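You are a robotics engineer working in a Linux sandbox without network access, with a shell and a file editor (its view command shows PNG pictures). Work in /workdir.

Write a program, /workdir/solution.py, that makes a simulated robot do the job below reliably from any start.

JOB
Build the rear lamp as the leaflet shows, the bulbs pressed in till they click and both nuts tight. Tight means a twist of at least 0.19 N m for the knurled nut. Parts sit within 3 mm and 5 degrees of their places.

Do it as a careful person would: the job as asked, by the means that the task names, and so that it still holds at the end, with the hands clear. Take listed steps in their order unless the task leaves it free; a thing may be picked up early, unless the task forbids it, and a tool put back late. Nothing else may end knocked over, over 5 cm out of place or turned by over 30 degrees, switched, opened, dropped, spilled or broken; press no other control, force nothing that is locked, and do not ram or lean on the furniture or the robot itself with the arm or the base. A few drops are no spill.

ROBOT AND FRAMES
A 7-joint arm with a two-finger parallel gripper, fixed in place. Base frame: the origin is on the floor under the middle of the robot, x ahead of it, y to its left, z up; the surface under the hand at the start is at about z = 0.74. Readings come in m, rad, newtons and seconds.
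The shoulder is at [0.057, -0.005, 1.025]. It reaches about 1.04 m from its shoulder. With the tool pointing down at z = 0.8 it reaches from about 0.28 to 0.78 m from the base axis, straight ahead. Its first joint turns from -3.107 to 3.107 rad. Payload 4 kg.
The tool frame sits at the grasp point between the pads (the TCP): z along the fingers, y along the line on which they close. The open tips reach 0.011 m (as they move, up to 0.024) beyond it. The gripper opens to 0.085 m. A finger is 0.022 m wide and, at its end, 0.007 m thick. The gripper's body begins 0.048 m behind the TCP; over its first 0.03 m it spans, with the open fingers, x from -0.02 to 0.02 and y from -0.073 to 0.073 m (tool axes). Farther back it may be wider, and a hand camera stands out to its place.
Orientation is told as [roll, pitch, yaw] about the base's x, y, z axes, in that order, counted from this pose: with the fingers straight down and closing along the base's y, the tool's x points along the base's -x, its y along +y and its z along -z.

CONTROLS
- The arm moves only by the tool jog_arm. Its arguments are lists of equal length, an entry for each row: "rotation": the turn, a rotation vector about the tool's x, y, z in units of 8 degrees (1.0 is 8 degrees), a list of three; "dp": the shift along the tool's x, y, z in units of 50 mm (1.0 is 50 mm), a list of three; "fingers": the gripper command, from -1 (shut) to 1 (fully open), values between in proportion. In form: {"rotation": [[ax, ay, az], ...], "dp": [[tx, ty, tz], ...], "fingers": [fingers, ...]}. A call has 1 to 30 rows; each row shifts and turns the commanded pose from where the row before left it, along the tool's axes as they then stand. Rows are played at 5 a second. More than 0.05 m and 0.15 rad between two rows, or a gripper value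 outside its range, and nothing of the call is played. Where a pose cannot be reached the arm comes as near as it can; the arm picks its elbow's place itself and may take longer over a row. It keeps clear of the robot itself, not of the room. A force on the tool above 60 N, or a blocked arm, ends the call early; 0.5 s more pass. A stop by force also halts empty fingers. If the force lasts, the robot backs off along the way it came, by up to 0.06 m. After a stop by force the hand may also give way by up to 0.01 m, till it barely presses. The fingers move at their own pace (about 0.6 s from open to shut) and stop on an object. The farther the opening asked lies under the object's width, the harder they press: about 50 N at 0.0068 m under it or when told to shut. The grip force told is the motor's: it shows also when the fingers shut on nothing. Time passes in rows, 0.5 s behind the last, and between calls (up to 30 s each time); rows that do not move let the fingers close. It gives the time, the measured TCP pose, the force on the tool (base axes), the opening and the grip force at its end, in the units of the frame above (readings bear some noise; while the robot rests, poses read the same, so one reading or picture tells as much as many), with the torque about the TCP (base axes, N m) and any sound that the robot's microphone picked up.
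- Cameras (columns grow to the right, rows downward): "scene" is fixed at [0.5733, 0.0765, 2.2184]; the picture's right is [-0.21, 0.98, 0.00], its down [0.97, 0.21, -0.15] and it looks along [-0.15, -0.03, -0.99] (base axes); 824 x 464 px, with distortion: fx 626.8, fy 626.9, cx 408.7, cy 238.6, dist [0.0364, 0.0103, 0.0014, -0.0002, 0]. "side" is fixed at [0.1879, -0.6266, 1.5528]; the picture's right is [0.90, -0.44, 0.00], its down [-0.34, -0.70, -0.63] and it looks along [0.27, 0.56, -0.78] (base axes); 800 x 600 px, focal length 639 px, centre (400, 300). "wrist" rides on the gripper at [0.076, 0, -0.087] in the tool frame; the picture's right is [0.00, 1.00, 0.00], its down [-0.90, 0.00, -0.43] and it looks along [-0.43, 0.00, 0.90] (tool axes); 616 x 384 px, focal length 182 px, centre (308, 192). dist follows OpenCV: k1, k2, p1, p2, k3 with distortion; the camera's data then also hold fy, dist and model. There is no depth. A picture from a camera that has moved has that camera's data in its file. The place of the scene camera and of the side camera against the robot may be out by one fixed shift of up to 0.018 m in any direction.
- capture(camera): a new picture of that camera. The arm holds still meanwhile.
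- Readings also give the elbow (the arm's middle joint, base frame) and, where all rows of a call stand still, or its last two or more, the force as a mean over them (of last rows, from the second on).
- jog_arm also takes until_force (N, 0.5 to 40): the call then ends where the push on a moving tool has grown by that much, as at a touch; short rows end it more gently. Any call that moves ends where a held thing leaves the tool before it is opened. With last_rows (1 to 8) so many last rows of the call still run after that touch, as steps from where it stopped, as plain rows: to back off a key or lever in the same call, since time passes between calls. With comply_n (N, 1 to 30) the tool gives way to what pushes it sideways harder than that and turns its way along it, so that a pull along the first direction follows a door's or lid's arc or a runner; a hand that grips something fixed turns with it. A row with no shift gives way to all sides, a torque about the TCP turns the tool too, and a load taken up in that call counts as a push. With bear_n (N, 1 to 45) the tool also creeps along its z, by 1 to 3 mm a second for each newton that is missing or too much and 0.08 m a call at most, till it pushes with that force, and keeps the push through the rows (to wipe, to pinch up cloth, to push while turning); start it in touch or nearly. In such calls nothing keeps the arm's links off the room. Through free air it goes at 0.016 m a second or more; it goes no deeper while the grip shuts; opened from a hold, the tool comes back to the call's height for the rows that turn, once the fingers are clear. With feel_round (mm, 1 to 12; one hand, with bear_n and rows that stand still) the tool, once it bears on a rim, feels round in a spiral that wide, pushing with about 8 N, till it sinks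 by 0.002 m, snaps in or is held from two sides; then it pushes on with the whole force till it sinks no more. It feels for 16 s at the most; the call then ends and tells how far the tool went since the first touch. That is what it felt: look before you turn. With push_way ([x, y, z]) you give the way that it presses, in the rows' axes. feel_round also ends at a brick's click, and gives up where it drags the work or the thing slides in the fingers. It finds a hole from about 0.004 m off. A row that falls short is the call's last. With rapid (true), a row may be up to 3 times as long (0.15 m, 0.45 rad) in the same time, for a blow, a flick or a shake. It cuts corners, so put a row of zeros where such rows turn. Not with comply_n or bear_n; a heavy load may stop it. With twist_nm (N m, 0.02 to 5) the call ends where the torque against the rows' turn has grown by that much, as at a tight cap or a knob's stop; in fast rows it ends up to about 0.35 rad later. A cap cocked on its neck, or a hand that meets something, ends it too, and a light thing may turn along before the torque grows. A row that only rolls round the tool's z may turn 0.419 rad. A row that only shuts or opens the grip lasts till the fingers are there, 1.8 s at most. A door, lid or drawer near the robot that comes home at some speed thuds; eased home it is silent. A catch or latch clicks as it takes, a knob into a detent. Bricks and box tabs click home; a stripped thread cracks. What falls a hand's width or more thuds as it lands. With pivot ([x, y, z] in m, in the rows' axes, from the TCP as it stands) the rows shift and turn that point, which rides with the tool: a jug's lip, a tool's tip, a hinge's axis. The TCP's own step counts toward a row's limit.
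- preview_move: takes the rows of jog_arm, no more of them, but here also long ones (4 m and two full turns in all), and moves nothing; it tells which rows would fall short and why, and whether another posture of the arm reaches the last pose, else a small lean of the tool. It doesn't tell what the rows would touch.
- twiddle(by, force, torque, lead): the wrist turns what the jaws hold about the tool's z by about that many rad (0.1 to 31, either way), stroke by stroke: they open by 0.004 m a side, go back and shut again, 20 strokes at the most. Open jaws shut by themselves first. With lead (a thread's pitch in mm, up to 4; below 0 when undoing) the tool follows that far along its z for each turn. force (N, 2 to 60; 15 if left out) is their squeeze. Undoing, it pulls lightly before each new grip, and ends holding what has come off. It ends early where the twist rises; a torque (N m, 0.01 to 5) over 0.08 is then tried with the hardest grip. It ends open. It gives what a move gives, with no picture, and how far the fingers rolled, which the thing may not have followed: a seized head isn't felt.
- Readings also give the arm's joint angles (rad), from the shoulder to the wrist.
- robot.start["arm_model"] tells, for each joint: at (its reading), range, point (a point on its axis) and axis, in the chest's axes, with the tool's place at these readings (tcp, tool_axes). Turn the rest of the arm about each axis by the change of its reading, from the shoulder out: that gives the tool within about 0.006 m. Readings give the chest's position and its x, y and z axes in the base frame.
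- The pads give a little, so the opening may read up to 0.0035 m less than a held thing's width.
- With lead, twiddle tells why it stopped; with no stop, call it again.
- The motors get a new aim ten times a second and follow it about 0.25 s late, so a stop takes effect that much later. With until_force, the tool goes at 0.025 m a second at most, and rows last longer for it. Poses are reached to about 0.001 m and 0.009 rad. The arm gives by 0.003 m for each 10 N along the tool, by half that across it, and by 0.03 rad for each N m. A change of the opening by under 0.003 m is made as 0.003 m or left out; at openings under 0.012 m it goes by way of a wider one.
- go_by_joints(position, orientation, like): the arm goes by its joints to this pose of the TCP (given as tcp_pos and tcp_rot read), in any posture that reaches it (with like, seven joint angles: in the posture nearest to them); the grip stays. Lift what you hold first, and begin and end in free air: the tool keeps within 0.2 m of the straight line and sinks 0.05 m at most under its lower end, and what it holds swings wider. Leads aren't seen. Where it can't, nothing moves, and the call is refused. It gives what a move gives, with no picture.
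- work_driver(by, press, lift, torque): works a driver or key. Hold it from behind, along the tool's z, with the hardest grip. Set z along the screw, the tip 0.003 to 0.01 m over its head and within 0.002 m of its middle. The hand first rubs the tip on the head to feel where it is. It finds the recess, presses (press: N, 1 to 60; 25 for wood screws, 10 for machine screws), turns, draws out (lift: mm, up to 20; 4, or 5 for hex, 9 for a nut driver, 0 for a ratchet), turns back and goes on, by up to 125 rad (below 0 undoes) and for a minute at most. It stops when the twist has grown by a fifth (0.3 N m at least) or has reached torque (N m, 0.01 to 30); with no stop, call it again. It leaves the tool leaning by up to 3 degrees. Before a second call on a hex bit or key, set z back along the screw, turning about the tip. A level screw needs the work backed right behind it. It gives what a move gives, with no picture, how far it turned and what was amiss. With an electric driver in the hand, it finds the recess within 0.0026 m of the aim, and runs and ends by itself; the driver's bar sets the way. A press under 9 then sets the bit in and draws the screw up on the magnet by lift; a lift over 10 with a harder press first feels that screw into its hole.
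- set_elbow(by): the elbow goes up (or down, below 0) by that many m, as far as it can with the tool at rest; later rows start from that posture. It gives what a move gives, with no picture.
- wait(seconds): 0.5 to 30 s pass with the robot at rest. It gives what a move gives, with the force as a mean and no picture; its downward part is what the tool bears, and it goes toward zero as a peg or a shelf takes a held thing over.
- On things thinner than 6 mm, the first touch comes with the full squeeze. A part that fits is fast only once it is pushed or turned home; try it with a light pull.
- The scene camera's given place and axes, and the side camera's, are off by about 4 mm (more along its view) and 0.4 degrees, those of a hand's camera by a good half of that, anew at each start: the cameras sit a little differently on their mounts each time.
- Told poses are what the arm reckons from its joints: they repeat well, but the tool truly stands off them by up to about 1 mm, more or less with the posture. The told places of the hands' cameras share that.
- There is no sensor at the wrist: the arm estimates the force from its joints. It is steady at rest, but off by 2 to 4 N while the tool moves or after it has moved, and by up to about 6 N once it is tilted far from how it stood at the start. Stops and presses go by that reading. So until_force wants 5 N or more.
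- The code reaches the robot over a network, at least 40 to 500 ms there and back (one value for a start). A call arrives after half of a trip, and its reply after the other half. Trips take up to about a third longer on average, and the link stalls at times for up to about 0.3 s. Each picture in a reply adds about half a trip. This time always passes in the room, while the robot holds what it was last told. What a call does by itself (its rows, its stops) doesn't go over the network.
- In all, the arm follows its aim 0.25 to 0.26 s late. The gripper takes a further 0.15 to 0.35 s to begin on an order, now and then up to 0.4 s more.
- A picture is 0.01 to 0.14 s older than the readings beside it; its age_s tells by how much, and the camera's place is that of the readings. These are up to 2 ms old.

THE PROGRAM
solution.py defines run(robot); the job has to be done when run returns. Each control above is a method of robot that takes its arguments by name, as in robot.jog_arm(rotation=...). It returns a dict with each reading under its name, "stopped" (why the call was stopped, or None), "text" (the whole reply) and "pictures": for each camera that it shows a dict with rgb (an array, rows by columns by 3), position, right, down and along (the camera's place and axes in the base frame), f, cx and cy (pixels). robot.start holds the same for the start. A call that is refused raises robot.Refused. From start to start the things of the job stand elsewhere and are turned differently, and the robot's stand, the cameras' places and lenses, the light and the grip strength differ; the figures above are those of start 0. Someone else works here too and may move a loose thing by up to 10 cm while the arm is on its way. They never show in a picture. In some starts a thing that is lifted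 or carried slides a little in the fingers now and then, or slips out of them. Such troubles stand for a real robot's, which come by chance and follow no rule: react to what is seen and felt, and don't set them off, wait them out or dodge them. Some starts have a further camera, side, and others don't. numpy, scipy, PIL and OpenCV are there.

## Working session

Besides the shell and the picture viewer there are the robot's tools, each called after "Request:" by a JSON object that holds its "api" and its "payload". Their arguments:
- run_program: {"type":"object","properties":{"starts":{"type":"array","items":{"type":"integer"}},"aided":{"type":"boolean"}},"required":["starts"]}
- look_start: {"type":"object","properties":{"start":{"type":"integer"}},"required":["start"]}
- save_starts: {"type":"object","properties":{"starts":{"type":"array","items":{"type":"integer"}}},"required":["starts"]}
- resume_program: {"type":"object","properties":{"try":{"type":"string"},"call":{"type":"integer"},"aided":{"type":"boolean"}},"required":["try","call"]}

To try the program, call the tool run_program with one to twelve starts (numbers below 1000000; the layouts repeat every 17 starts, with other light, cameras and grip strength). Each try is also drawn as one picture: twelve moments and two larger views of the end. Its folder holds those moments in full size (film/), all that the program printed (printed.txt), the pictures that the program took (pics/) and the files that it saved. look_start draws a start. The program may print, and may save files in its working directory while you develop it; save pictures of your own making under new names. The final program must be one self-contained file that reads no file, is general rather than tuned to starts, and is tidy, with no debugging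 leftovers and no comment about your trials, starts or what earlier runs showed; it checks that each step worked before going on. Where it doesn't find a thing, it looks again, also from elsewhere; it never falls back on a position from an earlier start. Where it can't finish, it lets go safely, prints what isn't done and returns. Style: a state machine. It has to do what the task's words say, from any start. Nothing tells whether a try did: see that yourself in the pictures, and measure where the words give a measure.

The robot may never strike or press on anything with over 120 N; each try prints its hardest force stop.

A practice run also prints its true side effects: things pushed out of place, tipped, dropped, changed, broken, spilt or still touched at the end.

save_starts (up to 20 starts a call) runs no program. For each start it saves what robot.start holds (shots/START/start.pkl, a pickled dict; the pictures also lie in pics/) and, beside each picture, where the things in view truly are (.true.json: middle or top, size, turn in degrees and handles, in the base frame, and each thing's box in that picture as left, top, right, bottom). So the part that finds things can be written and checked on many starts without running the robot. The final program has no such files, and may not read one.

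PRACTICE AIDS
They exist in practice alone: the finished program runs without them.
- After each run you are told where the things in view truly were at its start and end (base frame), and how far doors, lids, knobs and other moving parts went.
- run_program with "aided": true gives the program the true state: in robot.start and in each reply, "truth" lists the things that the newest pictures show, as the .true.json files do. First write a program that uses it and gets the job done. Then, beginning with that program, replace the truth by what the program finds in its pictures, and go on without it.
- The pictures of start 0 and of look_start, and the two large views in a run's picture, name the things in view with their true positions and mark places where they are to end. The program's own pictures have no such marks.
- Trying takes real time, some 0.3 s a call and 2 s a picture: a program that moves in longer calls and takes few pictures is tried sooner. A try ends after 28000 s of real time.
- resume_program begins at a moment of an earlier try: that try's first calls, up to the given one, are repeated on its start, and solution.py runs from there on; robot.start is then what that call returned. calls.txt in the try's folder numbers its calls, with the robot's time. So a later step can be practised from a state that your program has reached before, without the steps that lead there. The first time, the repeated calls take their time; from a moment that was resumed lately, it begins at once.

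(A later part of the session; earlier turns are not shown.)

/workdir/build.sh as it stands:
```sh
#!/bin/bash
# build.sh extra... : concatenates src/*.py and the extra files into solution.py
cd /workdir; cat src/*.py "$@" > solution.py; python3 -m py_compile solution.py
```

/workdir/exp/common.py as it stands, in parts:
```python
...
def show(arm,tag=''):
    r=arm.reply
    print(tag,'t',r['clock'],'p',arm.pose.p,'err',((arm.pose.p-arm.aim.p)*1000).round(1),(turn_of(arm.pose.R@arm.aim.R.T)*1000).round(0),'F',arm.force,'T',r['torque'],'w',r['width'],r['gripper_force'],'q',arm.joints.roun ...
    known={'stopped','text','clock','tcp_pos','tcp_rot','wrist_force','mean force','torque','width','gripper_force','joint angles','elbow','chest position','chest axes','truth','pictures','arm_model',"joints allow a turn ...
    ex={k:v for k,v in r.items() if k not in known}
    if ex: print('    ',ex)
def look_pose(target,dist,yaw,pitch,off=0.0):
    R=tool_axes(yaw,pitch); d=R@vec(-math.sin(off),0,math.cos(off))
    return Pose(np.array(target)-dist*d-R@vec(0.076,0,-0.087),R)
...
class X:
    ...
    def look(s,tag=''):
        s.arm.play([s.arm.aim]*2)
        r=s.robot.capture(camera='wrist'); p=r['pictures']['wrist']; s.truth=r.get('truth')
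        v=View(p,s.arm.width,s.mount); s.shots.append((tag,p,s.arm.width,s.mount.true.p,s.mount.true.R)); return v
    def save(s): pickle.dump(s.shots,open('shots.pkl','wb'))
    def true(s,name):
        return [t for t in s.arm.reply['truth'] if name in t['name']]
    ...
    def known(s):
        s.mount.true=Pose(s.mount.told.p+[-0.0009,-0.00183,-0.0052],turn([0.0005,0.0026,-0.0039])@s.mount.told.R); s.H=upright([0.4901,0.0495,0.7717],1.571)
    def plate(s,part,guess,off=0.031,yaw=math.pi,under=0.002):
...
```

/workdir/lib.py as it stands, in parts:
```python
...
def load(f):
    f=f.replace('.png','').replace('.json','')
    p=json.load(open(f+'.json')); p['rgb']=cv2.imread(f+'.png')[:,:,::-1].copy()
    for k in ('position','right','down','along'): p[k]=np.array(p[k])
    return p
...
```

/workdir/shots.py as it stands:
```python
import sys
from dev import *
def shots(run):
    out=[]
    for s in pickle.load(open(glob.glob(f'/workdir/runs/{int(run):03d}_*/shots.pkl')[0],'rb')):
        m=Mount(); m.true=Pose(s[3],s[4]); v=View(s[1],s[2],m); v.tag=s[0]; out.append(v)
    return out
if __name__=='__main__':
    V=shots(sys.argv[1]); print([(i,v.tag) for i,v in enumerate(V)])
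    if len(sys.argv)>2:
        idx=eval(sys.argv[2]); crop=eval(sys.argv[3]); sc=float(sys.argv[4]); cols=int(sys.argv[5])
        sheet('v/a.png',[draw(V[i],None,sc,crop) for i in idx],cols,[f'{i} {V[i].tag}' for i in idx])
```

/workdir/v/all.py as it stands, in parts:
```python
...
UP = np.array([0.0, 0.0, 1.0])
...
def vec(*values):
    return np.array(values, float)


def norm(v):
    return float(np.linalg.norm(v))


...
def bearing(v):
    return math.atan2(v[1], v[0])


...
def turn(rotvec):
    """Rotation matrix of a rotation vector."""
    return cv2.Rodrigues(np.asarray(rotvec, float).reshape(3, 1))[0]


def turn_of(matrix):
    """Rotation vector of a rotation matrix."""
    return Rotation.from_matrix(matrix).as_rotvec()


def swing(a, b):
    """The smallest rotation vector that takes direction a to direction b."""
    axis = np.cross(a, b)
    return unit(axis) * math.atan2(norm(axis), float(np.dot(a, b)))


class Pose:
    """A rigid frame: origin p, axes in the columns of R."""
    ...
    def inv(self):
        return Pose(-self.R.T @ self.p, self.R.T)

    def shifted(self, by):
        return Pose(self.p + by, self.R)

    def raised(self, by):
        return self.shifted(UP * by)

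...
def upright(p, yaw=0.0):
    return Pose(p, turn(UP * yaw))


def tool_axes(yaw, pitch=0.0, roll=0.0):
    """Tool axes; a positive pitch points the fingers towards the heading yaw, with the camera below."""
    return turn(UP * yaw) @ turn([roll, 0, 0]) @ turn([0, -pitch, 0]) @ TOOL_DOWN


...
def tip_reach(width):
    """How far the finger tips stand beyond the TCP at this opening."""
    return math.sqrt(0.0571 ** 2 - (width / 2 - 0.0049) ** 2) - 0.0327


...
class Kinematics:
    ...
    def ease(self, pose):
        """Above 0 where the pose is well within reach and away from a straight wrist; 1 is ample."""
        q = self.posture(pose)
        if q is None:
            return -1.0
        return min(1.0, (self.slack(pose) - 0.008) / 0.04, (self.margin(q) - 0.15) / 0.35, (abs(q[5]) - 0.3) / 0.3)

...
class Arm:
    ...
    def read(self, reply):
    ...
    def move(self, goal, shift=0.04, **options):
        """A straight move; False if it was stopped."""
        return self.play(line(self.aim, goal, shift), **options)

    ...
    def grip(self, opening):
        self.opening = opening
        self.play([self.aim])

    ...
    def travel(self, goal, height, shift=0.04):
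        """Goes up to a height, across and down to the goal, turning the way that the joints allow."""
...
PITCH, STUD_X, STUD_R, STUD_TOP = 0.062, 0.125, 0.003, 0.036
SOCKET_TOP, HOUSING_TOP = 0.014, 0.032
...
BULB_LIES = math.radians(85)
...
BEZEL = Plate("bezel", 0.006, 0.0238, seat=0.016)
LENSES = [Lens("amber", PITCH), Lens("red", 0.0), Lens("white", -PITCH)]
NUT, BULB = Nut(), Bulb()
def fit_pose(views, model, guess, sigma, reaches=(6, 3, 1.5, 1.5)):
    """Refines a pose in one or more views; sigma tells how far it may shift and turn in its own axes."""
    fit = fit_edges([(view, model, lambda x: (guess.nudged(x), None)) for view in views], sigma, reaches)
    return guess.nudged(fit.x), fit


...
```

```bash
cd /workdir && grep -v -E "^(clock|tcp_|wrist_f|torque|width|gripper_f|joint|elbow|chest)" runs/007_start0/printed.txt | cut -c1-330; python3 shots.py 7 "range(14)" "(208,90,408,290)" 1.6 5
```

```text
bulb [ 0.4119 -0.1131  0.7486] [-0.1942 -0.9772  0.0858] 0.7142857142857143 50
ease 0.36673300406448794
bulb [ 0.4118 -0.1138  0.7486] [-0.2033 -0.9754  0.0857] 0.8970588235294118 61
at t 140.5 p [ 0.4083 -0.1336  0.7683] err [ 0.6 -0.1  0.3] [-1. -3.  1.] F [ 0.18 -1.07 -0.66] T [0.0, -0.21, 0.13] w 0.04 0.1 q [-1.31  1.11 -0.74  1.78  0.    0.86  2.13] None 
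grip t 143.9 p [ 0.4071 -0.133   0.7684] err [-0.6  0.5  0.4] [-1. -2.  2.] F [ 0.54 -0.55 -0.23] T [0.01, -0.06, 0.16] w 0.018 18.2 q [-1.31  1.11 -0.74  1.79  0.    0.86  2.13] None 
lifted t 148.7 p [ 0.4078 -0.133   0.8078] err [ 0.1  0.5 -0.2] [-1. -2.  2.] F [ 0.24 -0.42 -1.12] T [-0.01, -0.27, 0.0] w 0.018 18.3 q [-1.33  1.03 -0.78  1.79 -0.03  0.92  2.1 ] None 
held [-0.0582  0.8903 -0.3418] [-2.8466  3.5739  0.    ] 0.9302325581395349 [ 0.8452  0.3258  0.4317 37.0181 25.9951  0.01  ]
ease 0.9740935118339362
held [-0.0572  0.1074 -0.1981] [ 3.6476 -0.2149  0.    ] 0.8837209302325582 [ 0.4808  0.3039  0.3211 23.698  18.4779  0.01  ] err [-0.5139  1.6976  0.521 ] [-0.0025  0.0043  1.    ]
held [-0.0582  0.1891  0.0012] [ 5.7794 -0.0018  0.    ] 0.8444444444444444 [ 0.4798  0.2743  0.3207 23.2931 18.4723  0.01  ] err [-0.2049  1.2819  0.6258] [0.0019 0.0084 1.    ]
held [-0.0408  0.0662  0.0638] [ 5.7871 -0.4506 -0.    ] 0.9555555555555556 [ 0.4783  0.2634  0.3135 22.4139 18.3953  0.01  ] err [ 0.1195  0.2803 -0.4054] [0.0062 0.0122 0.9999]
in t 167.6 p [ 0.5015 -0.0235  0.8199] err [ 0.2 -0.4 -0.2] [-3. -5.  1.] F [ 0.4 -0.7  1.3] T [-0.22, -0.37, 0.23] w 0.018 18.3 q [-0.32  1.   -0.06  1.25 -0.3   1.51 -0.45] None 
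depth [0.2356 0.2962 8.7968]
open t 170.7 p [ 0.5014 -0.0235  0.8201] err [ 0.1 -0.4 -0. ] [-3. -5.  1.] F [ 0.39 -0.55  1.12] T [-0.19, -0.33, 0.21] w 0.0284 0.1 q [-0.32  1.   -0.06  1.25 -0.3   1.51 -0.45] None 
[{'name': 'lamp bulb', 'centre': [0.613, 0.122, 0.749], 'size': [0.018, 0.018, 0.038], 'yaw': -168.0, 'tilt': 85, 'foot_top_z': [0.736, 0.761]}, {'name': 'lamp bulb', 'centre': [0.313, -0.045, 0.749], 'size': [0.018, 0.018, 0.038], 'yaw': 82.0, 'tilt': 85, 'foot_top_z': [0.736, 0.761]}, {'name': 'lamp bulb', 'centre': [0.49, -0.
press t 186.6 p [ 0.4903 -0.0128  0.8358] err [0. 0. 0.] [-2. -0.  1.] F [0.3 1.  2.6] T [-0.04, 0.05, 0.25] w 0.0 37.7 q [-0.13  0.56 -0.13  1.86  0.11  0.72 -0.07] stopped in row 13: the force on the tool changed by as much as was asked; the commanded pose now lies on the row's line, as far along as the tool got 
     {'stopped in row 13': "the force on the tool changed by as much as was asked; the commanded pose now lies on the row's line, as far along as the tool got"}
25.91063368255886
stopped in row 13: the force on the tool changed by as much as was asked; the commanded pose now lies on the row's line, as far along as the tool got
press t 188.6 p [ 0.4902 -0.013   0.8358] err [0. 0. 0.] [-2. -7.  2.] F [0.4 0.4 2.3] T [-0.01, 0.05, 0.07] w 0.0 40.4 q [-0.13  0.56 -0.13  1.87  0.11  0.71 -0.07] stopped in row 6: the force on the tool changed by as much as was asked; the commanded pose now lies on the row's line, as far along as the tool got 
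     {'stopped in row 6': "the force on the tool changed by as much as was asked; the commanded pose now lies on the row's line, as far along as the tool got"}
25.91063368255886
stopped in row 6: the force on the tool changed by as much as was asked; the commanded pose now lies on the row's line, as far along as the tool got
press t 190.8 p [ 0.4921 -0.0118  0.8347] err [ 2.   0.7 12.8] [-4. -9. -0.] F [-3.5  0.5 28.1] T [-0.11, 0.15, 0.13] w 0.0 40.1 q [-0.12  0.57 -0.13  1.86  0.11  0.71 -0.08] None 
24.81063368255887
[{'name': 'lamp bulb', 'centre': [0.613, 0.122, 0.749], 'size': [0.018, 0.018, 0.038], 'yaw': -168.0, 'tilt': 85, 'foot_top_z': [0.736, 0.761]}, {'name': 'lamp bulb', 'centre': [0.313, -0.045, 0.749], 'size': [0.018, 0.018, 0.038], 'yaw': 82.0, 'tilt': 85, 'foot_top_z': [0.736, 0.761]}, {'name': 'lamp bulb', 'centre': [0.49, -0.
[(0, 'bulb'), (1, 'pre'), (2, 'at'), (3, 'gripped'), (4, 'lifted'), (5, 'over'), (6, 'over'), (7, 'over'), (8, 'in'), (9, 'open'), (10, 'back'), (11, 'above'), (12, 'pressed'), (13, 'after')]
```

View /workdir/v/a.png

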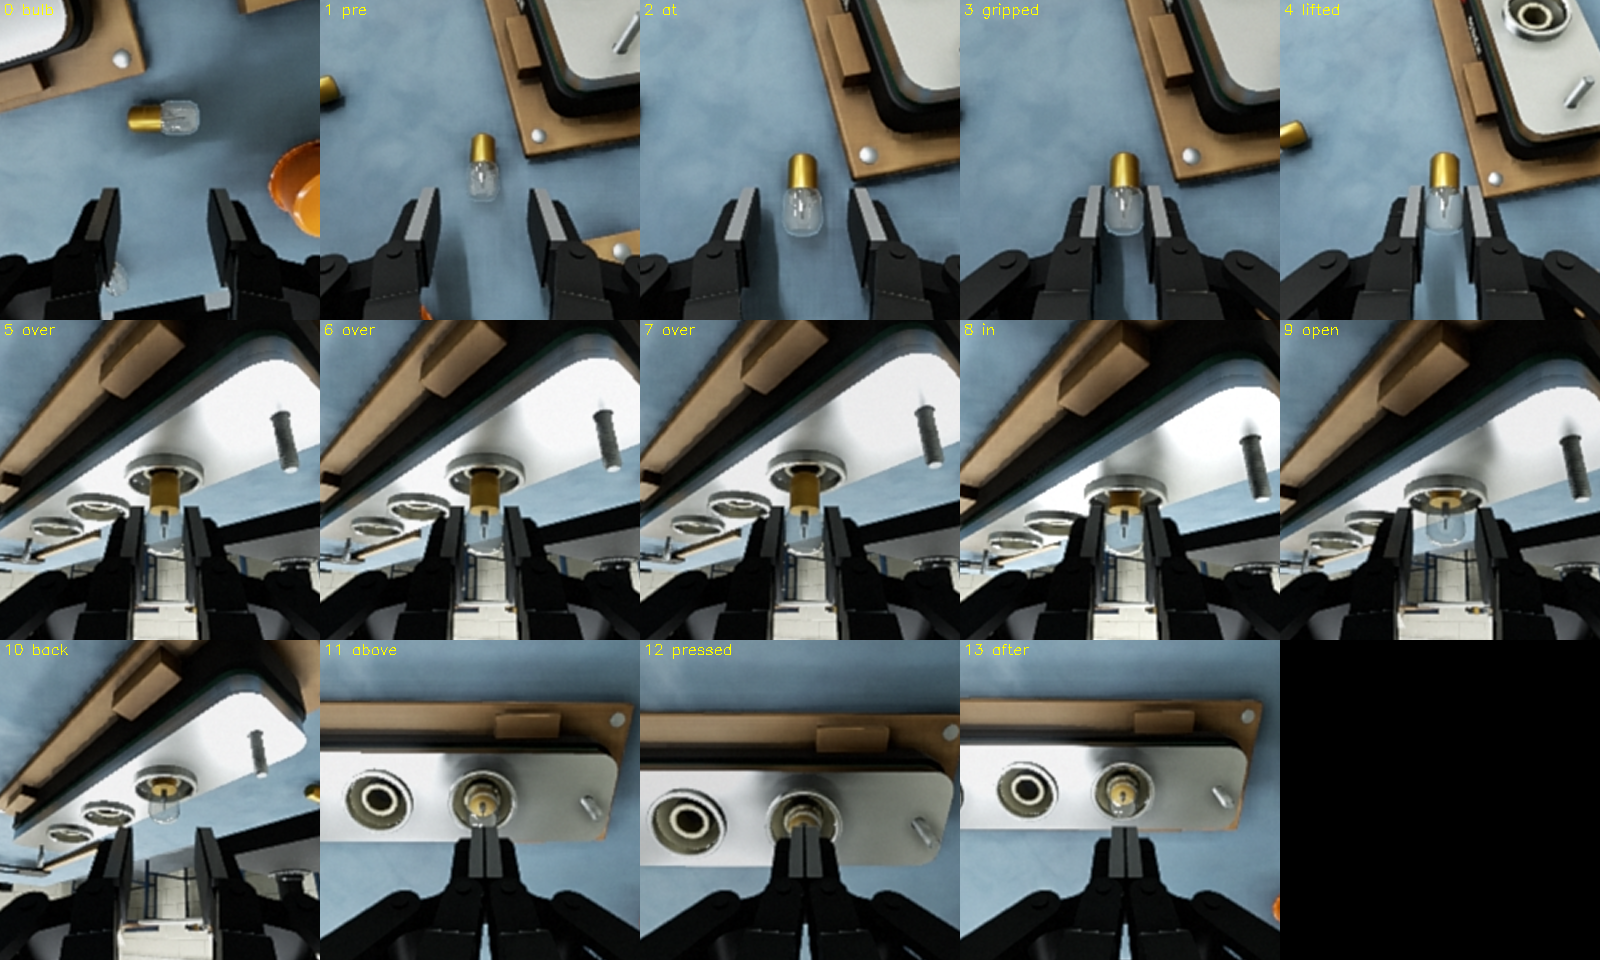

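```bash
cd /workdir && grep -i -n -E "click|sound|heard" -r runs/007_start0/*.txt | head; grep -o "'centre': \[0.49, -0.0[^}]*" runs/007_start0/printed.txt; ls runs/007_start0; tail -22 runs/007_start0/calls.txt
```

```text
'centre': [0.49, -0.012, 0.793], 'size': [0.018, 0.018, 0.038], 'yaw': -32.0, 'tilt': 0, 'foot_top_z': [0.773, 0.812]
'centre': [0.49, -0.012, 0.793], 'size': [0.018, 0.018, 0.038], 'yaw': -26.0, 'tilt': 0, 'foot_top_z': [0.773, 0.812]
calls.txt
film
film.png
pics
printed.txt
shots.pkl
solution.py
116 164.0 s capture
117 167.6 s jog_arm
118 168.8 s jog_arm
119 169.1 s capture
120 170.7 s jog_arm
121 171.9 s jog_arm
122 172.2 s capture
123 174.2 s jog_arm
124 175.4 s jog_arm
125 175.7 s capture
126 180.1 s jog_arm
127 181.5 s jog_arm
128 182.7 s jog_arm
129 183.1 s capture
130 186.6 s jog_arm
131 188.6 s jog_arm
132 190.8 s jog_arm
133 192.0 s jog_arm
134 192.3 s capture
135 193.7 s jog_arm
136 194.9 s jog_arm
137 195.3 s capture
```

```bash
cd /workdir && cat > exp/e4.py <<'E'
def brief(arm):
    print('   |',[l for l in arm.reply['text'].splitlines() if l.split(':')[0] not in ('clock','tcp_pos','tcp_rot','wrist_force','torque','width','gripper_force','joint angles','elbow','chest position','chest axes',"joints allow a turn about the tool's z of")])
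def run(robot):
    x=X(robot); x.known(); arm=x.arm; arm.opening=0
    S=x.H((-PITCH,0,SOCKET_TOP))
    for k in range(9):
        arm.move(arm.aim.raised(-0.002),0.001); show(arm,'press'); print((arm.pose.p[2]-tip_reach(0)-S[2])*1000, [t['centre'] for t in x.true('bulb')]); brief(arm)
        if arm.force[2]>50: break
    arm.move(arm.aim.raised(0.05)); brief(arm); x.look('after'); print(x.true('bulb'))
E
./build.sh exp/common.py exp/e4.py; python3 - <<'E'
import pickle
st=pickle.load(open('/workdir/shots/0/start.pkl','rb')); print(st.keys()); print(st['text'][:3000])
E
```

```text
dict_keys(['stopped', 'text', 'clock', 'tcp_pos', 'tcp_rot', 'wrist_force', 'torque', 'width', 'gripper_force', 'joint angles', 'elbow', 'chest position', 'chest axes', 'pictures', 'arm_model'])
clock: 0.0
tcp_pos: [0.4521, 0.0845, 1.1086]
tcp_rot: [0.002, 0.0, 0.0]
wrist_force: [0.0, 0.0, 0.0]
torque: [0.0, 0.0, 0.0]
width: 0.0851
gripper_force: 0.1
joint angles: [-0.574, 0.429, -1.22, 1.395, 0.401, 1.588, 2.534]
elbow: [0.1972, -0.1, 1.41]
chest position: [-0.0001, 0.0001, 1.0247]
chest axes: [[1.0, -0.0002, 0.0], [0.0002, 1.0, 0.0], [0.0, 0.0, 1.0]]
```

Request:
{"api": "resume_program", "payload": {"try": "runs/007_start0", "call": 130, "aided": true}}

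```text
start 0: the program ran to its end; ended at 202 s after 12 calls; force stops 0; side effects: none; picture: runs/008_start0/film.png
truly, at the start (base frame, m): lamp gasket middle [0.5, 0.255, 0.756], turned -2.0 degrees; lamp reflector middle [0.499, 0.361, 0.762], turned 9.0 degrees; amber lens middle [0.347, -0.193, 0.756], turned 124.0 degrees; red lens middle [0.375, -0.397, 0.756], turned 115.0 degrees; white lens middle [0.578, -0.36, 0.756], turned -82.0 degrees; lamp bezel middle [0.503, 0.481, 0.757], turned 1.0 degrees; lamp bulb middle [0.613, 0.122, 0.749], turned -168.0 degrees; lamp bulb middle [0.313, -0.045, 0.749], turned 82.0 degrees; lamp bulb middle [0.412, -0.112, 0.749], turned 144.0 degrees; knurled nut middle [0.616, -0.14, 0.748], turned -62.0 degrees; knurled nut middle [0.594, -0.25, 0.748], turned -117.0 degrees
truly, at the end (base frame, m): lamp gasket middle [0.49, 0.051, 0.774], turned 90.0 degrees; lamp reflector middle [0.49, 0.05, 0.784], turned 90.0 degrees; amber lens middle [0.347, -0.193, 0.756], turned 124.0 degrees; red lens middle [0.375, -0.397, 0.756], turned 115.0 degrees; white lens middle [0.578, -0.36, 0.756], turned -82.0 degrees; lamp bezel middle [0.503, 0.481, 0.757], turned 1.0 degrees; lamp bulb middle [0.613, 0.122, 0.749], turned -168.0 degrees; lamp bulb middle [0.313, -0.045, 0.749], turned 82.0 degrees; lamp bulb middle [0.49, -0.012, 0.791], turned -32.0 degrees; knurled nut middle [0.616, -0.14, 0.748], turned -62.0 degrees; knurled nut middle [0.594, -0.25, 0.748], turned -117.0 degrees; leaflet middle [0.822, -0.022, 0.873], turned -76.0 degrees
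0.313, -0.045, 0.749], [0.49, -0.012, 0.793]]
   | []
press t 190.9 p [ 0.4909 -0.0127  0.8353] err [ 0.4 -0.2  5.7] [-1. -7.  1.] F [-0.6  0.8 13.9] T [0.08, 0.02, 0.23] w 0.0 40.0 q [-0.13  0.56 -0.13  1.86  0.11  0.72 -0.07] None 
25.410633682558913 [[0.613, 0.122, 0.749], [0.313, -0.045, 0.749], [0.49, -0.012, 0.793]]
   | []
press t 192.3 p [ 0.4913 -0.0127  0.8353] err [ 0.8 -0.2  7.7] [-1. -7.  1.] F [-1.7  1.  17.8] T [0.06, 0.01, 0.24] w 0.0 40.0 q [-0.13  0.56 -0.13  1.86  0.11  0.71 -0.07] None 
25.410633682558913 [[0.613, 0.122, 0.749], [0.313, -0.045, 0.749], [0.491, -0.012, 0.793]]
   | []
press t 193.7 p [ 0.4914 -0.0127  0.8352] err [ 0.9 -0.2  9.6] [ -1. -10.   1.] F [-1.6  1.1 21.4] T [0.1, -0.02, 0.25] w 0.0 40.6 q [-0.13  0.56 -0.13  1.86  0.11  0.71 -0.07] None 
25.310633682558926 [[0.613, 0.122, 0.749], [0.313, -0.045, 0.749], [0.491, -0.012, 0.792]]
   | []
press t 195.1 p [ 0.4918 -0.0126  0.835 ] err [ 1.3 -0.1 11.4] [ -1. -10.   1.] F [-1.9  1.2 24.6] T [0.1, 0.04, 0.25] w 0.0 39.1 q [-0.13  0.56 -0.13  1.86  0.11  0.71 -0.07] None 
25.110633682558834 [[0.613, 0.122, 0.749], [0.313, -0.045, 0.749], [0.491, -0.012, 0.792]]
   | []
press t 196.5 p [ 0.4925 -0.0126  0.8349] err [ 2.  -0.1 13.3] [ -1. -10.   1.] F [-3.   1.5 29. ] T [0.07, 0.1, 0.25] w 0.0 39.5 q [-0.13  0.57 -0.13  1.86  0.11  0.71 -0.07] None 
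25.010633682558847 [[0.613, 0.122, 0.749], [0.313, -0.045, 0.749], [0.491, -0.012, 0.792]]
   | []
press t 197.9 p [ 0.4927 -0.0126  0.8347] err [ 2.2 -0.1 15.1] [ -1. -12.   1.] F [-3.3  1.4 33.3] T [0.1, 0.11, 0.26] w 0.0 39.6 q [-0.13  0.57 -0.13  1.86  0.11  0.71 -0.07] None 
24.81063368255887 [[0.613, 0.122, 0.749], [0.313, -0.045, 0.749], [0.491, -0.012, 0.792]]
   | []
press t 199.3 p [ 0.4913 -0.0126  0.8339] err [ 0.8 -0.1 16.3] [ -1. -12.   1.] F [-5.7  0.7 35.3] T [0.18, 0.0, 0.1] w 0.0 39.6 q [-0.13  0.57 -0.13  1.87  0.11  0.7  -0.07] None heard: snap
     {'heard': 'snap'}
24.010633682558847 [[0.613, 0.122, 0.749], [0.313, -0.045, 0.749], [0.491, -0.012, 0.791]]
   | ['heard: snap']
   | []
[{'name': 'lamp bulb', 'centre': [0.613, 0.122, 0.749], 'size': [0.018, 0.018, 0.038], 'yaw': -168.0, 'tilt': 85, 'foot_top_z': [0.736, 0.761]}, {'name': 'lamp bulb', 'centre': [0.313, -0.045, 0.749], 'size': [0.018, 0.018, 0.038], 'yaw': 82.0, 'tilt': 85, 'foot_top_z': [0.736, 0.761]}, {'name': 'lamp bulb', 'centre': [0.49, -0.012, 0.791], 'size': [0.018, 0.018, 0.038], 'yaw': -32.0, 'tilt': 0, 'foot_top_z': [0.772, 0.811]}]
```

```bash
cd /workdir && cat runs/008_start0/printed.txt | cut -c1-260
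```

```text
press t 188.1 p [ 0.4903 -0.0126  0.8355] err [-0.2 -0.1  1.9] [-1. -3. -0.] F [0.3 0.5 6.1] T [0.06, -0.03, 0.25] w 0.0 39.7 q [-0.13  0.56 -0.13  1.86  0.11  0.72 -0.07] None 
25.61063368255889 [[0.613, 0.122, 0.749], [0.313, -0.045, 0.749], [0.49, -0.012, 0.793]]
   | []
press t 189.5 p [ 0.4907 -0.0127  0.8354] err [ 0.2 -0.2  3.8] [-1. -5. -0.] F [0.  0.8 9.9] T [0.05, -0.07, 0.25] w 0.0 39.6 q [-0.13  0.56 -0.13  1.86  0.11  0.72 -0.07] None 
25.510633682558904 [[0.613, 0.122, 0.749], [0.313, -0.045, 0.749], [0.49, -0.012, 0.793]]
   | []
press t 190.9 p [ 0.4909 -0.0127  0.8353] err [ 0.4 -0.2  5.7] [-1. -7.  1.] F [-0.6  0.8 13.9] T [0.08, 0.02, 0.23] w 0.0 40.0 q [-0.13  0.56 -0.13  1.86  0.11  0.72 -0.07] None 
25.410633682558913 [[0.613, 0.122, 0.749], [0.313, -0.045, 0.749], [0.49, -0.012, 0.793]]
   | []
press t 192.3 p [ 0.4913 -0.0127  0.8353] err [ 0.8 -0.2  7.7] [-1. -7.  1.] F [-1.7  1.  17.8] T [0.06, 0.01, 0.24] w 0.0 40.0 q [-0.13  0.56 -0.13  1.86  0.11  0.71 -0.07] None 
25.410633682558913 [[0.613, 0.122, 0.749], [0.313, -0.045, 0.749], [0.491, -0.012, 0.793]]
   | []
press t 193.7 p [ 0.4914 -0.0127  0.8352] err [ 0.9 -0.2  9.6] [ -1. -10.   1.] F [-1.6  1.1 21.4] T [0.1, -0.02, 0.25] w 0.0 40.6 q [-0.13  0.56 -0.13  1.86  0.11  0.71 -0.07] None 
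25.310633682558926 [[0.613, 0.122, 0.749], [0.313, -0.045, 0.749], [0.491, -0.012, 0.792]]
   | []
press t 195.1 p [ 0.4918 -0.0126  0.835 ] err [ 1.3 -0.1 11.4] [ -1. -10.   1.] F [-1.9  1.2 24.6] T [0.1, 0.04, 0.25] w 0.0 39.1 q [-0.13  0.56 -0.13  1.86  0.11  0.71 -0.07] None 
25.110633682558834 [[0.613, 0.122, 0.749], [0.313, -0.045, 0.749], [0.491, -0.012, 0.792]]
   | []
press t 196.5 p [ 0.4925 -0.0126  0.8349] err [ 2.  -0.1 13.3] [ -1. -10.   1.] F [-3.   1.5 29. ] T [0.07, 0.1, 0.25] w 0.0 39.5 q [-0.13  0.57 -0.13  1.86  0.11  0.71 -0.07] None 
25.010633682558847 [[0.613, 0.122, 0.749], [0.313, -0.045, 0.749], [0.491, -0.012, 0.792]]
   | []
press t 197.9 p [ 0.4927 -0.0126  0.8347] err [ 2.2 -0.1 15.1] [ -1. -12.   1.] F [-3.3  1.4 33.3] T [0.1, 0.11, 0.26] w 0.0 39.6 q [-0.13  0.57 -0.13  1.86  0.11  0.71 -0.07] None 
24.81063368255887 [[0.613, 0.122, 0.749], [0.313, -0.045, 0.749], [0.491, -0.012, 0.792]]
   | []
press t 199.3 p [ 0.4913 -0.0126  0.8339] err [ 0.8 -0.1 16.3] [ -1. -12.   1.] F [-5.7  0.7 35.3] T [0.18, 0.0, 0.1] w 0.0 39.6 q [-0.13  0.57 -0.13  1.87  0.11  0.7  -0.07] None heard: snap
     {'heard': 'snap'}
24.010633682558847 [[0.613, 0.122, 0.749], [0.313, -0.045, 0.749], [0.491, -0.012, 0.791]]
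   | ['heard: snap']
   | []
[{'name': 'lamp bulb', 'centre': [0.613, 0.122, 0.749], 'size': [0.018, 0.018, 0.038], 'yaw': -168.0, 'tilt': 85, 'foot_top_z': [0.736, 0.761]}, {'name': 'lamp bulb', 'centre': [0.313, -0.045, 0.749], 'size': [0.018, 0.018, 0.038], 'yaw': 82.0, 'tilt': 85, 'fo
```

```bash
cd /workdir && cat > exp/e5.py <<'E'
def brief(arm):
    print('   |',[l for l in arm.reply['text'].splitlines() if l.split(':')[0] not in ('clock','tcp_pos','tcp_rot','wrist_force','torque','width','gripper_force','joint angles','elbow','chest position','chest axes',"joints allow a turn about the tool's z of")])
def lying(c,yaw):
    R=turn(UP*yaw)@turn([0,BULB_LIES,0])
    return Pose(np.array(c)-R[:,2]*0.019,R)
def find_bulb(x,c):
    arm=x.arm
    arm.travel(look_pose(c,0.16,bearing(c)+math.pi,0,0.1),0.9)
    v=x.look('bulb'); best=None
    for k in range(12):
        P,f=fit_pose([v],BULB.edges,lying((c[0],c[1],0.7485),k*math.pi/6),[.0003,.003,.003,.3,.01,1e-5],(4,3,1.5,1.5))
        if best is None or f.count>best[1].count: best=P,f
    P,f=best; print('bulb',P((0,0,0.019)),P.R[:,2],f.share,f.count); return P
def relocate(x,c,to,yaw):
    arm=x.arm; arm.grip(0.04); P=find_bulb(x,c)
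    g=max((Pose(P((0,0,0.026))+UP*(tip_reach(0.018)-0.006),tool_axes(bearing(P.R[:,2])+k)) for k in (0,math.pi)),key=arm.kin.ease)
    arm.travel(g.raised(0.02),0.86); arm.move(g,0.005); v=x.look('at'); held=v.tool.inv()@P; arm.grip(0.016); show(arm,'grip')
    T=lying((to[0],to[1],0.749),yaw)@held.inv(); print(arm.kin.ease(T))
    arm.travel(T.raised(0.01),0.86); arm.move(T,0.003,until_force=6); show(arm,'down'); arm.grip(0.04); arm.move(arm.aim.raised(0.05)); x.look('left'); print(x.true('bulb'))
def bulb(x,c,sx,opening=0.016,iy=2.3):
    arm=x.arm; H=x.H; arm.grip(0.04)
    P=find_bulb(x,c)
    yaw=bearing(P.R[:,2]); R=tool_axes(yaw,-0.785)
    tipc=P((0,0,0.022))+UP*0.002
    g=Pose(tipc-R[:,2]*tip_reach(0.018),R); print('ease',arm.kin.ease(g))
    back=g@Pose((0,0,-0.03))
    arm.travel(back,0.88); v=x.look('pre')
    P,f=fit_pose([v],BULB.edges,P,[.0003,.002,.002,.1,.01,1e-5],(4,3,1.5,1.5)); print('bulb',P((0,0,0.019)),P.R[:,2],f.share,f.count)
    yaw=bearing(P.R[:,2]); R=tool_axes(yaw,-0.785)
    tipc=P((0,0,0.022))+UP*0.002
    g=Pose(tipc-R[:,2]*tip_reach(0.018),R)
    arm.move(g@Pose((0,0,-0.02))); arm.move(g,0.005); v=x.look('at'); show(arm,'at')
    held=v.tool.inv()@P
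    arm.grip(opening); show(arm,'grip')
    arm.move(arm.aim.raised(0.04),0.01); v=x.look('lifted'); show(arm,'lifted')
    P,f=fit_pose([v],BULB.edges,v.tool@held,[.001,.001,.002,.05,.03,1e-5],(4,3,1.5,1.5)); h2=v.tool.inv()@P
    print('held',held.inv()(h2.p)*1000,turn_of(held.R.T@h2.R)*1000,f.share,f.spread*1000); held=h2
    S=H((sx,0,SOCKET_TOP))
    def over(h):
        R=tool_axes(iy,0.7); R=turn(swing((R@held.R)[:,2],UP))@R
        return Pose(S+UP*h-R@held.p,R)
    print('ease',arm.kin.ease(over(0.003)))
    arm.travel(over(0.012),0.9); arm.move(over(0.003),0.005)
    for k in range(3):
        v=x.look('over'); P,f=fit_pose([v],BULB.edges,v.tool@held,[.0005,.0005,.002,.03,.02,1e-5],(3,1.5,1.5)); h2=v.tool.inv()@P
        e=S+UP*0.003-P.p
        print('held',held.inv()(h2.p)*1000,turn_of(held.R.T@h2.R)*1000,f.share,f.spread*1000,'err',e*1000,P.R[:,2]); held=h2
        if norm(e[:2])<0.0006: break
        arm.move(arm.aim.shifted(0.7*e))
    arm.move(arm.aim.raised(-0.012),0.001,until_force=6); show(arm,'in'); v=x.look('in'); print('depth',(S-(v.tool@held).p)*1000)
    arm.grip(0.028); show(arm,'open'); x.look('open')
    arm.move(arm.aim@Pose((0,0,-0.04)),0.01); x.look('back'); print(x.true('bulb'))
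    R=tool_axes(math.pi,0); arm.travel(Pose(S+UP*(0.035+tip_reach(0)),R),0.9); arm.grip(0.0)
    arm.move(Pose(S+UP*(0.012+tip_reach(0)),R),0.002,until_force=6); show(arm,'touch'); arm.heard=''
    arm.move(arm.aim.raised(-0.008),0.002)
    while not arm.heard and arm.force[2]<50:
        arm.move(arm.aim.raised(-0.002),0.001); print(arm.force,arm.heard)
    arm.move(arm.aim.raised(0.06)); x.look('after'); print(x.true('bulb')); arm.heard=''
def lens(x,part,c):
    arm=x.arm; H=x.H; arm.grip(0.07)
    P=upright((c[0],c[1],0.74)); R=tool_axes(bearing(c)+math.pi)
    arm.travel(Pose(P((0,0,0.1)),R),0.89); v=x.look('lens')
    P,f=fit_pose([v],part.edges,P,[.003,.003,.001,1e-5,1e-5,1e-5]); print('lens',P.p,f.share,f.spread*1000)
    g=Pose(P((0,0,0.012+tip_reach(0.046))),R); arm.move(g.raised(0.02)); arm.move(g,0.01); v=x.look('at'); held=v.tool.inv()@P
    arm.grip(0.044); show(arm,'grip'); arm.move(arm.aim.raised(0.04),0.01); v=x.look('lifted')
    P,f=fit_pose([v],part.edges,v.tool@held,[.002,.002,.002,.02,.02,1e-5],(4,3,1.5,1.5)); h2=v.tool.inv()@P
    print('held',held.inv()(h2.p)*1000,turn_of(held.R.T@h2.R)*1000,f.share,f.spread*1000); held=h2
    S=H((part.x,0,0.014)); R=tool_axes(H.yaw)
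    over=lambda h:Pose(S+UP*h-R@held.p,R)
    arm.travel(over(0.035),0.9); arm.move(over(0.01),0.01)
    for k in range(3):
        v=x.look('over'); P,f=fit_pose([v],part.edges,v.tool@held,[.0005,.0005,.001,.01,.01,1e-5],(3,1.5,1.5)); h2=v.tool.inv()@P
        e=S+UP*0.01-P.p
        print('held',held.inv()(h2.p)*1000,turn_of(held.R.T@h2.R)*1000,f.share,f.spread*1000,'err',e*1000,P.R[:,2]); held=h2
        if norm(e[:2])<0.0005: break
        arm.move(arm.aim.shifted(0.7*e))
    arm.move(arm.aim.raised(-0.014),0.001,until_force=6); show(arm,'in'); v=x.look('in'); print('depth',(S-(v.tool@held).p)*1000)
    arm.grip(0.06); arm.move(arm.aim.raised(0.05)); v=x.look('after'); print(x.true(part.name))
    P,f=fit_pose([v],part.edges,upright(S),[.002,.002,.002,.02,.02,1e-5],(4,3,1.5,1.5)); print('done',(P.p-S)*1000,P.R[:,2],f.share)
def run(robot):
    x=X(robot); x.known()
    try:
        bulb(x,vec(.613,.122,.749),PITCH,iy=-2.3)
        relocate(x,vec(.313,-.045,.749),(0.6,0.0),1.57)
        bulb(x,vec(.6,0,.749),0,iy=2.3)
        lens(x,LENSES[0],(0.347,-0.193))
        lens(x,LENSES[1],(0.375,-0.397))
        lens(x,LENSES[2],(0.578,-0.36))
        x.plate(BEZEL,upright([.503,.481,.754],.02),under=-0.0003)
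    except Trouble as t: print('trouble',t)
    finally: x.save()
E
./build.sh exp/common.py exp/e5.py; tail -3 runs/008_start0/calls.txt
```

```text
140 200.6 s jog_arm
141 201.8 s jog_arm
142 202.1 s capture
```

Request:
{"api": "resume_program", "payload": {"try": "runs/008_start0", "call": 142, "aided": true}}

```text
start 0: the program ran to its end; ended at 275 s after 44 calls; force stops 0; side effects: none; picture: runs/009_start0/film.png
truly, at the start (base frame, m): lamp gasket middle [0.5, 0.255, 0.756], turned -2.0 degrees; lamp reflector middle [0.499, 0.361, 0.762], turned 9.0 degrees; amber lens middle [0.347, -0.193, 0.756], turned 124.0 degrees; red lens middle [0.375, -0.397, 0.756], turned 115.0 degrees; white lens middle [0.578, -0.36, 0.756], turned -82.0 degrees; lamp bezel middle [0.503, 0.481, 0.757], turned 1.0 degrees; lamp bulb middle [0.613, 0.122, 0.749], turned -168.0 degrees; lamp bulb middle [0.313, -0.045, 0.749], turned 82.0 degrees; lamp bulb middle [0.412, -0.112, 0.749], turned 144.0 degrees; knurled nut middle [0.616, -0.14, 0.748], turned -62.0 degrees; knurled nut middle [0.594, -0.25, 0.748], turned -117.0 degrees
truly, at the end (base frame, m): lamp gasket middle [0.49, 0.051, 0.774], turned 90.0 degrees; lamp reflector middle [0.49, 0.05, 0.784], turned 90.0 degrees; amber lens middle [0.347, -0.193, 0.756], turned 124.0 degrees; red lens middle [0.375, -0.397, 0.756], turned 115.0 degrees; white lens middle [0.578, -0.36, 0.756], turned -82.0 degrees; lamp bezel middle [0.503, 0.481, 0.757], turned 1.0 degrees; lamp bulb middle [0.49, 0.112, 0.791], turned 61.0 degrees; lamp bulb middle [0.313, -0.045, 0.749], turned 82.0 degrees; lamp bulb middle [0.49, -0.012, 0.791], turned -32.0 degrees; knurled nut middle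 [0.616, -0.14, 0.748], turned -62.0 degrees; knurled nut middle [0.594, -0.25, 0.748], turned -117.0 degrees
p [0.6252 0.1048 0.7675] err [ 0.5  0.3 -0.5] [-1.  1. -1.] F [ 0.11 -1.38 -1.15] T [0.18, -0.04, 0.06] w 0.018 18.8 q [-0.3   1.46 -0.84  0.63  0.2   1.65  2.09] None 
lifted t 225.0 p [0.6252 0.1043 0.8082] err [ 0.5 -0.2  0.2] [-1.  1. -1.] F [ 0.59 -0.37 -0.99] T [-0.02, -0.03, 0.11] w 0.018 19.2 q [-0.31  1.4  -0.85  0.64  0.18  1.69  2.06] None 
held [0.0388 0.0596 0.1482] [-6.8398  0.1042  0.    ] 0.9302325581395349 [ 0.8453  0.2983  0.4284 32.7441 25.5053  0.01  ]
ease 0.6117134102133045
held [ 0.0138 -0.2395 -0.0919] [1.9861 0.6033 0.    ] 0.8604651162790697 [ 0.4847  0.257   0.3442 23.4602 18.7482  0.01  ] err [-0.5974 -0.0108  0.0139] [-0.0002 -0.0015  1.    ]
in t 237.8 p [0.5012 0.1244 0.819 ] err [0.1 0.1 0.1] [2. 2. 1.] F [-0.3  0.8  2.1] T [0.1, 0.05, 0.3] w 0.018 18.6 q [ 0.35  1.09 -0.22  1.06  0.41  1.7   0.22] None 
depth [-0.398  -0.0207  9.2309]
open t 240.9 p [0.5012 0.1244 0.8193] err [0.1 0.1 0.4] [2. 2. 1.] F [-0.09  0.62  2.13] T [0.12, 0.06, 0.29] w 0.0284 0.1 q [ 0.35  1.09 -0.22  1.06  0.41  1.7   0.22] None 
[{'name': 'lamp bulb', 'centre': [0.49, 0.112, 0.793], 'size': [0.018, 0.018, 0.038], 'yaw': 60.0, 'tilt': 0, 'foot_top_z': [0.773, 0.812]}, {'name': 'lamp bulb', 'centre': [0.313, -0.045, 0.749], 'size': [0.018, 0.018, 0.038], 'yaw': 82.0, 'tilt': 85, 'foot_top_z': [0.736, 0.761]}, {'name': 'lamp bulb', 'centre': [0.49, -0.012, 0.791], 'size': [0.018, 0.018, 0.038], 'yaw': -32.0, 'tilt': 0, 'foot_top_z': [0.772, 0.811]}]
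touch t 254.2 p [0.4908 0.1121 0.8358] err [0. 0. 0.] [-5. -2.  2.] F [0.4 1.  0.7] T [-0.27, 0.06, -0.07] w 0.0 39.6 q [ 0.16  0.59 -0.14  1.81  0.12  0.75 -0.36] stopped in row 8: the force on the tool changed by as much as was asked; the commanded pose now lies on the row's line, as far along as the tool got 
     {'stopped in row 8': "the force on the tool changed by as much as was asked; the commanded pose now lies on the row's line, as far along as the tool got"}
[-2.3  0.6 19. ] 
[-1.9 -0.4 22.6] 
[-2.6  0.3 24.6] 
[-5.8 -1.1 29.1] heard: snap
[{'name': 'lamp bulb', 'centre': [0.49, 0.112, 0.791], 'size': [0.018, 0.018, 0.038], 'yaw': 61.0, 'tilt': 0, 'foot_top_z': [0.772, 0.811]}, {'name': 'lamp bulb', 'centre': [0.313, -0.045, 0.749], 'size': [0.018, 0.018, 0.038], 'yaw': 82.0, 'tilt': 85, 'foot_top_z': [0.736, 0.761]}, {'name': 'lamp bulb', 'centre': [0.49, -0.012, 0.791], 'size': [0.018, 0.018, 0.038], 'yaw': -32.0, 'tilt': 0, 'foot_top_z': [0.772, 0.811]}]
trouble a pose could not be reached
```

```bash
cd /workdir && cat runs/009_start0/printed.txt | sed -e "s/'size': \[[^]]*\], //g; s/'name': //g; s/; the commanded pose now.*//" | grep -v "^     {'stopped" | cut -c1-330; python3 shots.py 9
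```

```text
bulb [0.6125 0.1214 0.7485] [ 0.567  -0.8192  0.0864] 0.8142857142857143 57
ease 0.5963728386601075
bulb [0.6131 0.1209 0.7486] [ 0.5774 -0.8119  0.0858] 0.8507462686567164 57
at t 219.8 p [0.6252 0.1048 0.7675] err [ 0.5  0.3 -0.5] [-1.  1. -1.] F [ 0.17 -1.4  -1.17] T [0.17, -0.03, 0.06] w 0.04 0.1 q [-0.3   1.46 -0.84  0.63  0.2   1.65  2.09] None 
grip t 221.9 p [0.6252 0.1048 0.7675] err [ 0.5  0.3 -0.5] [-1.  1. -1.] F [ 0.11 -1.38 -1.15] T [0.18, -0.04, 0.06] w 0.018 18.8 q [-0.3   1.46 -0.84  0.63  0.2   1.65  2.09] None 
lifted t 225.0 p [0.6252 0.1043 0.8082] err [ 0.5 -0.2  0.2] [-1.  1. -1.] F [ 0.59 -0.37 -0.99] T [-0.02, -0.03, 0.11] w 0.018 19.2 q [-0.31  1.4  -0.85  0.64  0.18  1.69  2.06] None 
held [0.0388 0.0596 0.1482] [-6.8398  0.1042  0.    ] 0.9302325581395349 [ 0.8453  0.2983  0.4284 32.7441 25.5053  0.01  ]
ease 0.6117134102133045
held [ 0.0138 -0.2395 -0.0919] [1.9861 0.6033 0.    ] 0.8604651162790697 [ 0.4847  0.257   0.3442 23.4602 18.7482  0.01  ] err [-0.5974 -0.0108  0.0139] [-0.0002 -0.0015  1.    ]
in t 237.8 p [0.5012 0.1244 0.819 ] err [0.1 0.1 0.1] [2. 2. 1.] F [-0.3  0.8  2.1] T [0.1, 0.05, 0.3] w 0.018 18.6 q [ 0.35  1.09 -0.22  1.06  0.41  1.7   0.22] None 
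depth [-0.398  -0.0207  9.2309]
open t 240.9 p [0.5012 0.1244 0.8193] err [0.1 0.1 0.4] [2. 2. 1.] F [-0.09  0.62  2.13] T [0.12, 0.06, 0.29] w 0.0284 0.1 q [ 0.35  1.09 -0.22  1.06  0.41  1.7   0.22] None 
[{'lamp bulb', 'centre': [0.49, 0.112, 0.793], 'yaw': 60.0, 'tilt': 0, 'foot_top_z': [0.773, 0.812]}, {'lamp bulb', 'centre': [0.313, -0.045, 0.749], 'yaw': 82.0, 'tilt': 85, 'foot_top_z': [0.736, 0.761]}, {'lamp bulb', 'centre': [0.49, -0.012, 0.791], 'yaw': -32.0, 'tilt': 0, 'foot_top_z': [0.772, 0.811]}]
touch t 254.2 p [0.4908 0.1121 0.8358] err [0. 0. 0.] [-5. -2.  2.] F [0.4 1.  0.7] T [-0.27, 0.06, -0.07] w 0.0 39.6 q [ 0.16  0.59 -0.14  1.81  0.12  0.75 -0.36] stopped in row 8: the force on the tool changed by as much as was asked
[-2.3  0.6 19. ] 
[-1.9 -0.4 22.6] 
[-2.6  0.3 24.6] 
[-5.8 -1.1 29.1] heard: snap
[{'lamp bulb', 'centre': [0.49, 0.112, 0.791], 'yaw': 61.0, 'tilt': 0, 'foot_top_z': [0.772, 0.811]}, {'lamp bulb', 'centre': [0.313, -0.045, 0.749], 'yaw': 82.0, 'tilt': 85, 'foot_top_z': [0.736, 0.761]}, {'lamp bulb', 'centre': [0.49, -0.012, 0.791], 'yaw': -32.0, 'tilt': 0, 'foot_top_z': [0.772, 0.811]}]
trouble a pose could not be reached
[(0, 'bulb'), (1, 'pre'), (2, 'at'), (3, 'lifted'), (4, 'over'), (5, 'in'), (6, 'open'), (7, 'back'), (8, 'after')]
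```

```bash
cd /workdir && python3 - <<'E'
s=open('exp/e5.py').read()
s=s.replace("arm.travel(look_pose(c,0.16,bearing(c)+math.pi,0,0.1),0.9)","arm.travel(max((look_pose(c,0.16,bearing(c)+math.pi+k,0,0.4) for k in (0,1.57,-1.57)),key=arm.kin.ease),0.9)")
s=s.replace("        bulb(x,vec(.613,.122,.749),PITCH,iy=-2.3)\n","")
open('exp/e5.py','w').write(s)
E
./build.sh exp/common.py exp/e5.py; tail -9 runs/009_start0/calls.txt
```

```text
178 261.7 s jog_arm
179 262.9 s jog_arm
180 264.1 s jog_arm
181 264.4 s capture
182 266.0 s jog_arm
183 267.5 s jog_arm
184 270.2 s go_by_joints
185 273.3 s jog_arm
186 275.0 s jog_arm
```

Request:
{"api": "resume_program", "payload": {"try": "runs/009_start0", "call": 181, "aided": true}}

```text
start 0: the program ran to its end; ended at 519 s after 175 calls; force stops 0; side effects: none; picture: runs/010_start0/film.png
truly, at the start (base frame, m): lamp gasket middle [0.5, 0.255, 0.756], turned -2.0 degrees; lamp reflector middle [0.499, 0.361, 0.762], turned 9.0 degrees; amber lens middle [0.347, -0.193, 0.756], turned 124.0 degrees; red lens middle [0.375, -0.397, 0.756], turned 115.0 degrees; white lens middle [0.578, -0.36, 0.756], turned -82.0 degrees; lamp bezel middle [0.503, 0.481, 0.757], turned 1.0 degrees; lamp bulb middle [0.613, 0.122, 0.749], turned -168.0 degrees; lamp bulb middle [0.313, -0.045, 0.749], turned 82.0 degrees; lamp bulb middle [0.412, -0.112, 0.749], turned 144.0 degrees; knurled nut middle [0.616, -0.14, 0.748], turned -62.0 degrees; knurled nut middle [0.594, -0.25, 0.748], turned -117.0 degrees
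truly, at the end (base frame, m): lamp gasket middle [0.49, 0.051, 0.774], turned 90.0 degrees; lamp reflector middle [0.49, 0.05, 0.784], turned 90.0 degrees; amber lens middle [0.49, 0.112, 0.802], turned 63.0 degrees; red lens middle [0.299, -0.398, 0.756], turned 115.0 degrees; white lens middle [0.49, -0.011, 0.802], turned -140.0 degrees; lamp bezel middle [0.49, 0.05, 0.792], turned 90.0 degrees; lamp bulb middle [0.49, 0.112, 0.791], turned 61.0 degrees; lamp bulb middle [0.49, 0.05, 0.791], turned -38.0 degrees; lamp bulb middle [0.49, -0.012, 0.791], turned -32.0 degrees; knurled nut middle [0.616, -0.14, 0.748], turned -62.0 degrees; knurled nut middle [0.594, -0.25, 0.748], turned -117.0 degrees; leaflet middle [0.822, -0.022, 0.873], turned -76.0 degrees
e [0.5032 0.4804 0.7538] 0.023040316699186422 0.9733333333333334
before t 475.4 p [0.5344 0.481  0.7731] err [ 0.2  0.  -0.1] [ 5.  4. -6.] F [0.64 0.64 0.77] T [-0.21, 0.21, -0.05] w 0.0781 0.0 q [ 0.82  1.14  0.08  0.81 -0.09  1.19 -0.73] None 
grip t 477.6 p [0.5343 0.481  0.7732] err [0.1 0.  0. ] [ 5.  4. -6.] F [0.69 0.72 0.96] T [-0.13, 0.07, -0.1] w 0.0581 49.4 q [ 0.82  1.14  0.08  0.81 -0.09  1.19 -0.73] None 
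lifted t 480.5 p [0.5349 0.4806 0.803 ] err [ 0.7 -0.4 -0.2] [ 5.  4. -6.] F [ 0.15  0.53 -0.9 ] T [-0.11, -0.11, -0.23] w 0.0581 49.6 q [ 0.82  1.11  0.08  0.78 -0.08  1.25 -0.73] None 
held [-0.2455 -0.1634 -0.2503] [-3.8226 -0.4093 -4.6043] 0.9195402298850575 [0.1357 0.2604 0.6533 8.7208 7.0465 2.6526]
housing [0.4909 0.0496 0.7719] 1.570015058558445 0.3069306930693069 [0.1876 0.4988 0.6033 0.01   0.01   4.452 ]
over [-0.0487  0.0602 -0.0396] [-0.3307 -0.2207  0.3222] 0.92 err [[-1.22, 0.04, 0.05], [0.37, 0.05, 0.73]]
over [-0.0313  0.0217  0.0379] [-0.2304 -0.8874  0.2358] 0.87 err [[0.36, 0.15, -0.11], [-0.25, 0.15, 0.74]]
over [-0.0023 -0.0037  0.0857] [-0.3333 -0.8149  0.0614] 0.9 err [[0.52, -0.71, 0.9], [-0.02, -0.7, -1.2]]
over [ 0.0384 -0.0341 -0.025 ] [-0.3757  0.456  -0.4219] 0.86 err [[-0.6, 0.1, -0.6], [0.92, 0.1, -0.13]]
over [-0.0169  0.0457 -0.0141] [-0.2516 -0.1161  0.4987] 0.87 err [[0.41, 0.33, 0.57], [-0.17, 0.33, 0.41]]
thread t 505.2 p [0.4901 0.0818 0.8298] err [-0.1  0.8  0.7] [-2.  3.  1.] F [0.  0.9 0.3] T [-0.11, -0.1, 0.04] w 0.0581 49.9 q [ 0.01  0.61 -0.26  1.83  0.22  0.74  1.17] None 
down t 509.7 p [0.49   0.0817 0.8081] err [0. 0. 0.] [-0.  3.  1.] F [ 0.7 -1.   1.8] T [0.19, 0.17, 0.04] w 0.0581 49.7 q [ 0.02  0.65 -0.25  1.85  0.24  0.68  1.16] stopped in row 9: the force on the tool changed by as much as was asked; the commanded pose now lies on the row's line, as far along as the tool got 
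     {'stopped in row 9': "the force on the tool changed by as much as was asked; the commanded pose now lies on the row's line, as far along as the tool got"}
down [ 0.0047  0.4267 17.5645] [0.0032 0.0034 1.5699] 0.7586206896551724
open t 512.9 p [0.49   0.0817 0.8081] err [0. 0. 0.] [-0.  3.  1.] F [ 0.97 -0.99  1.22] T [0.1, 0.14, 0.04] w 0.0704 0.1 q [ 0.02  0.65 -0.25  1.85  0.24  0.68  1.16] None 
done [ 0.1397  0.6087 17.1172] [ 0.0008 -0.0004  1.5713] 0.8895348837209303 [{'name': 'lamp bezel', 'centre': [0.49, 0.05, 0.792], 'size': [0.28, 0.058, 0.006], 'yaw': 90.0, 'tilt': 0, 'foot_top_z': [0.789, 0.795]}]
```

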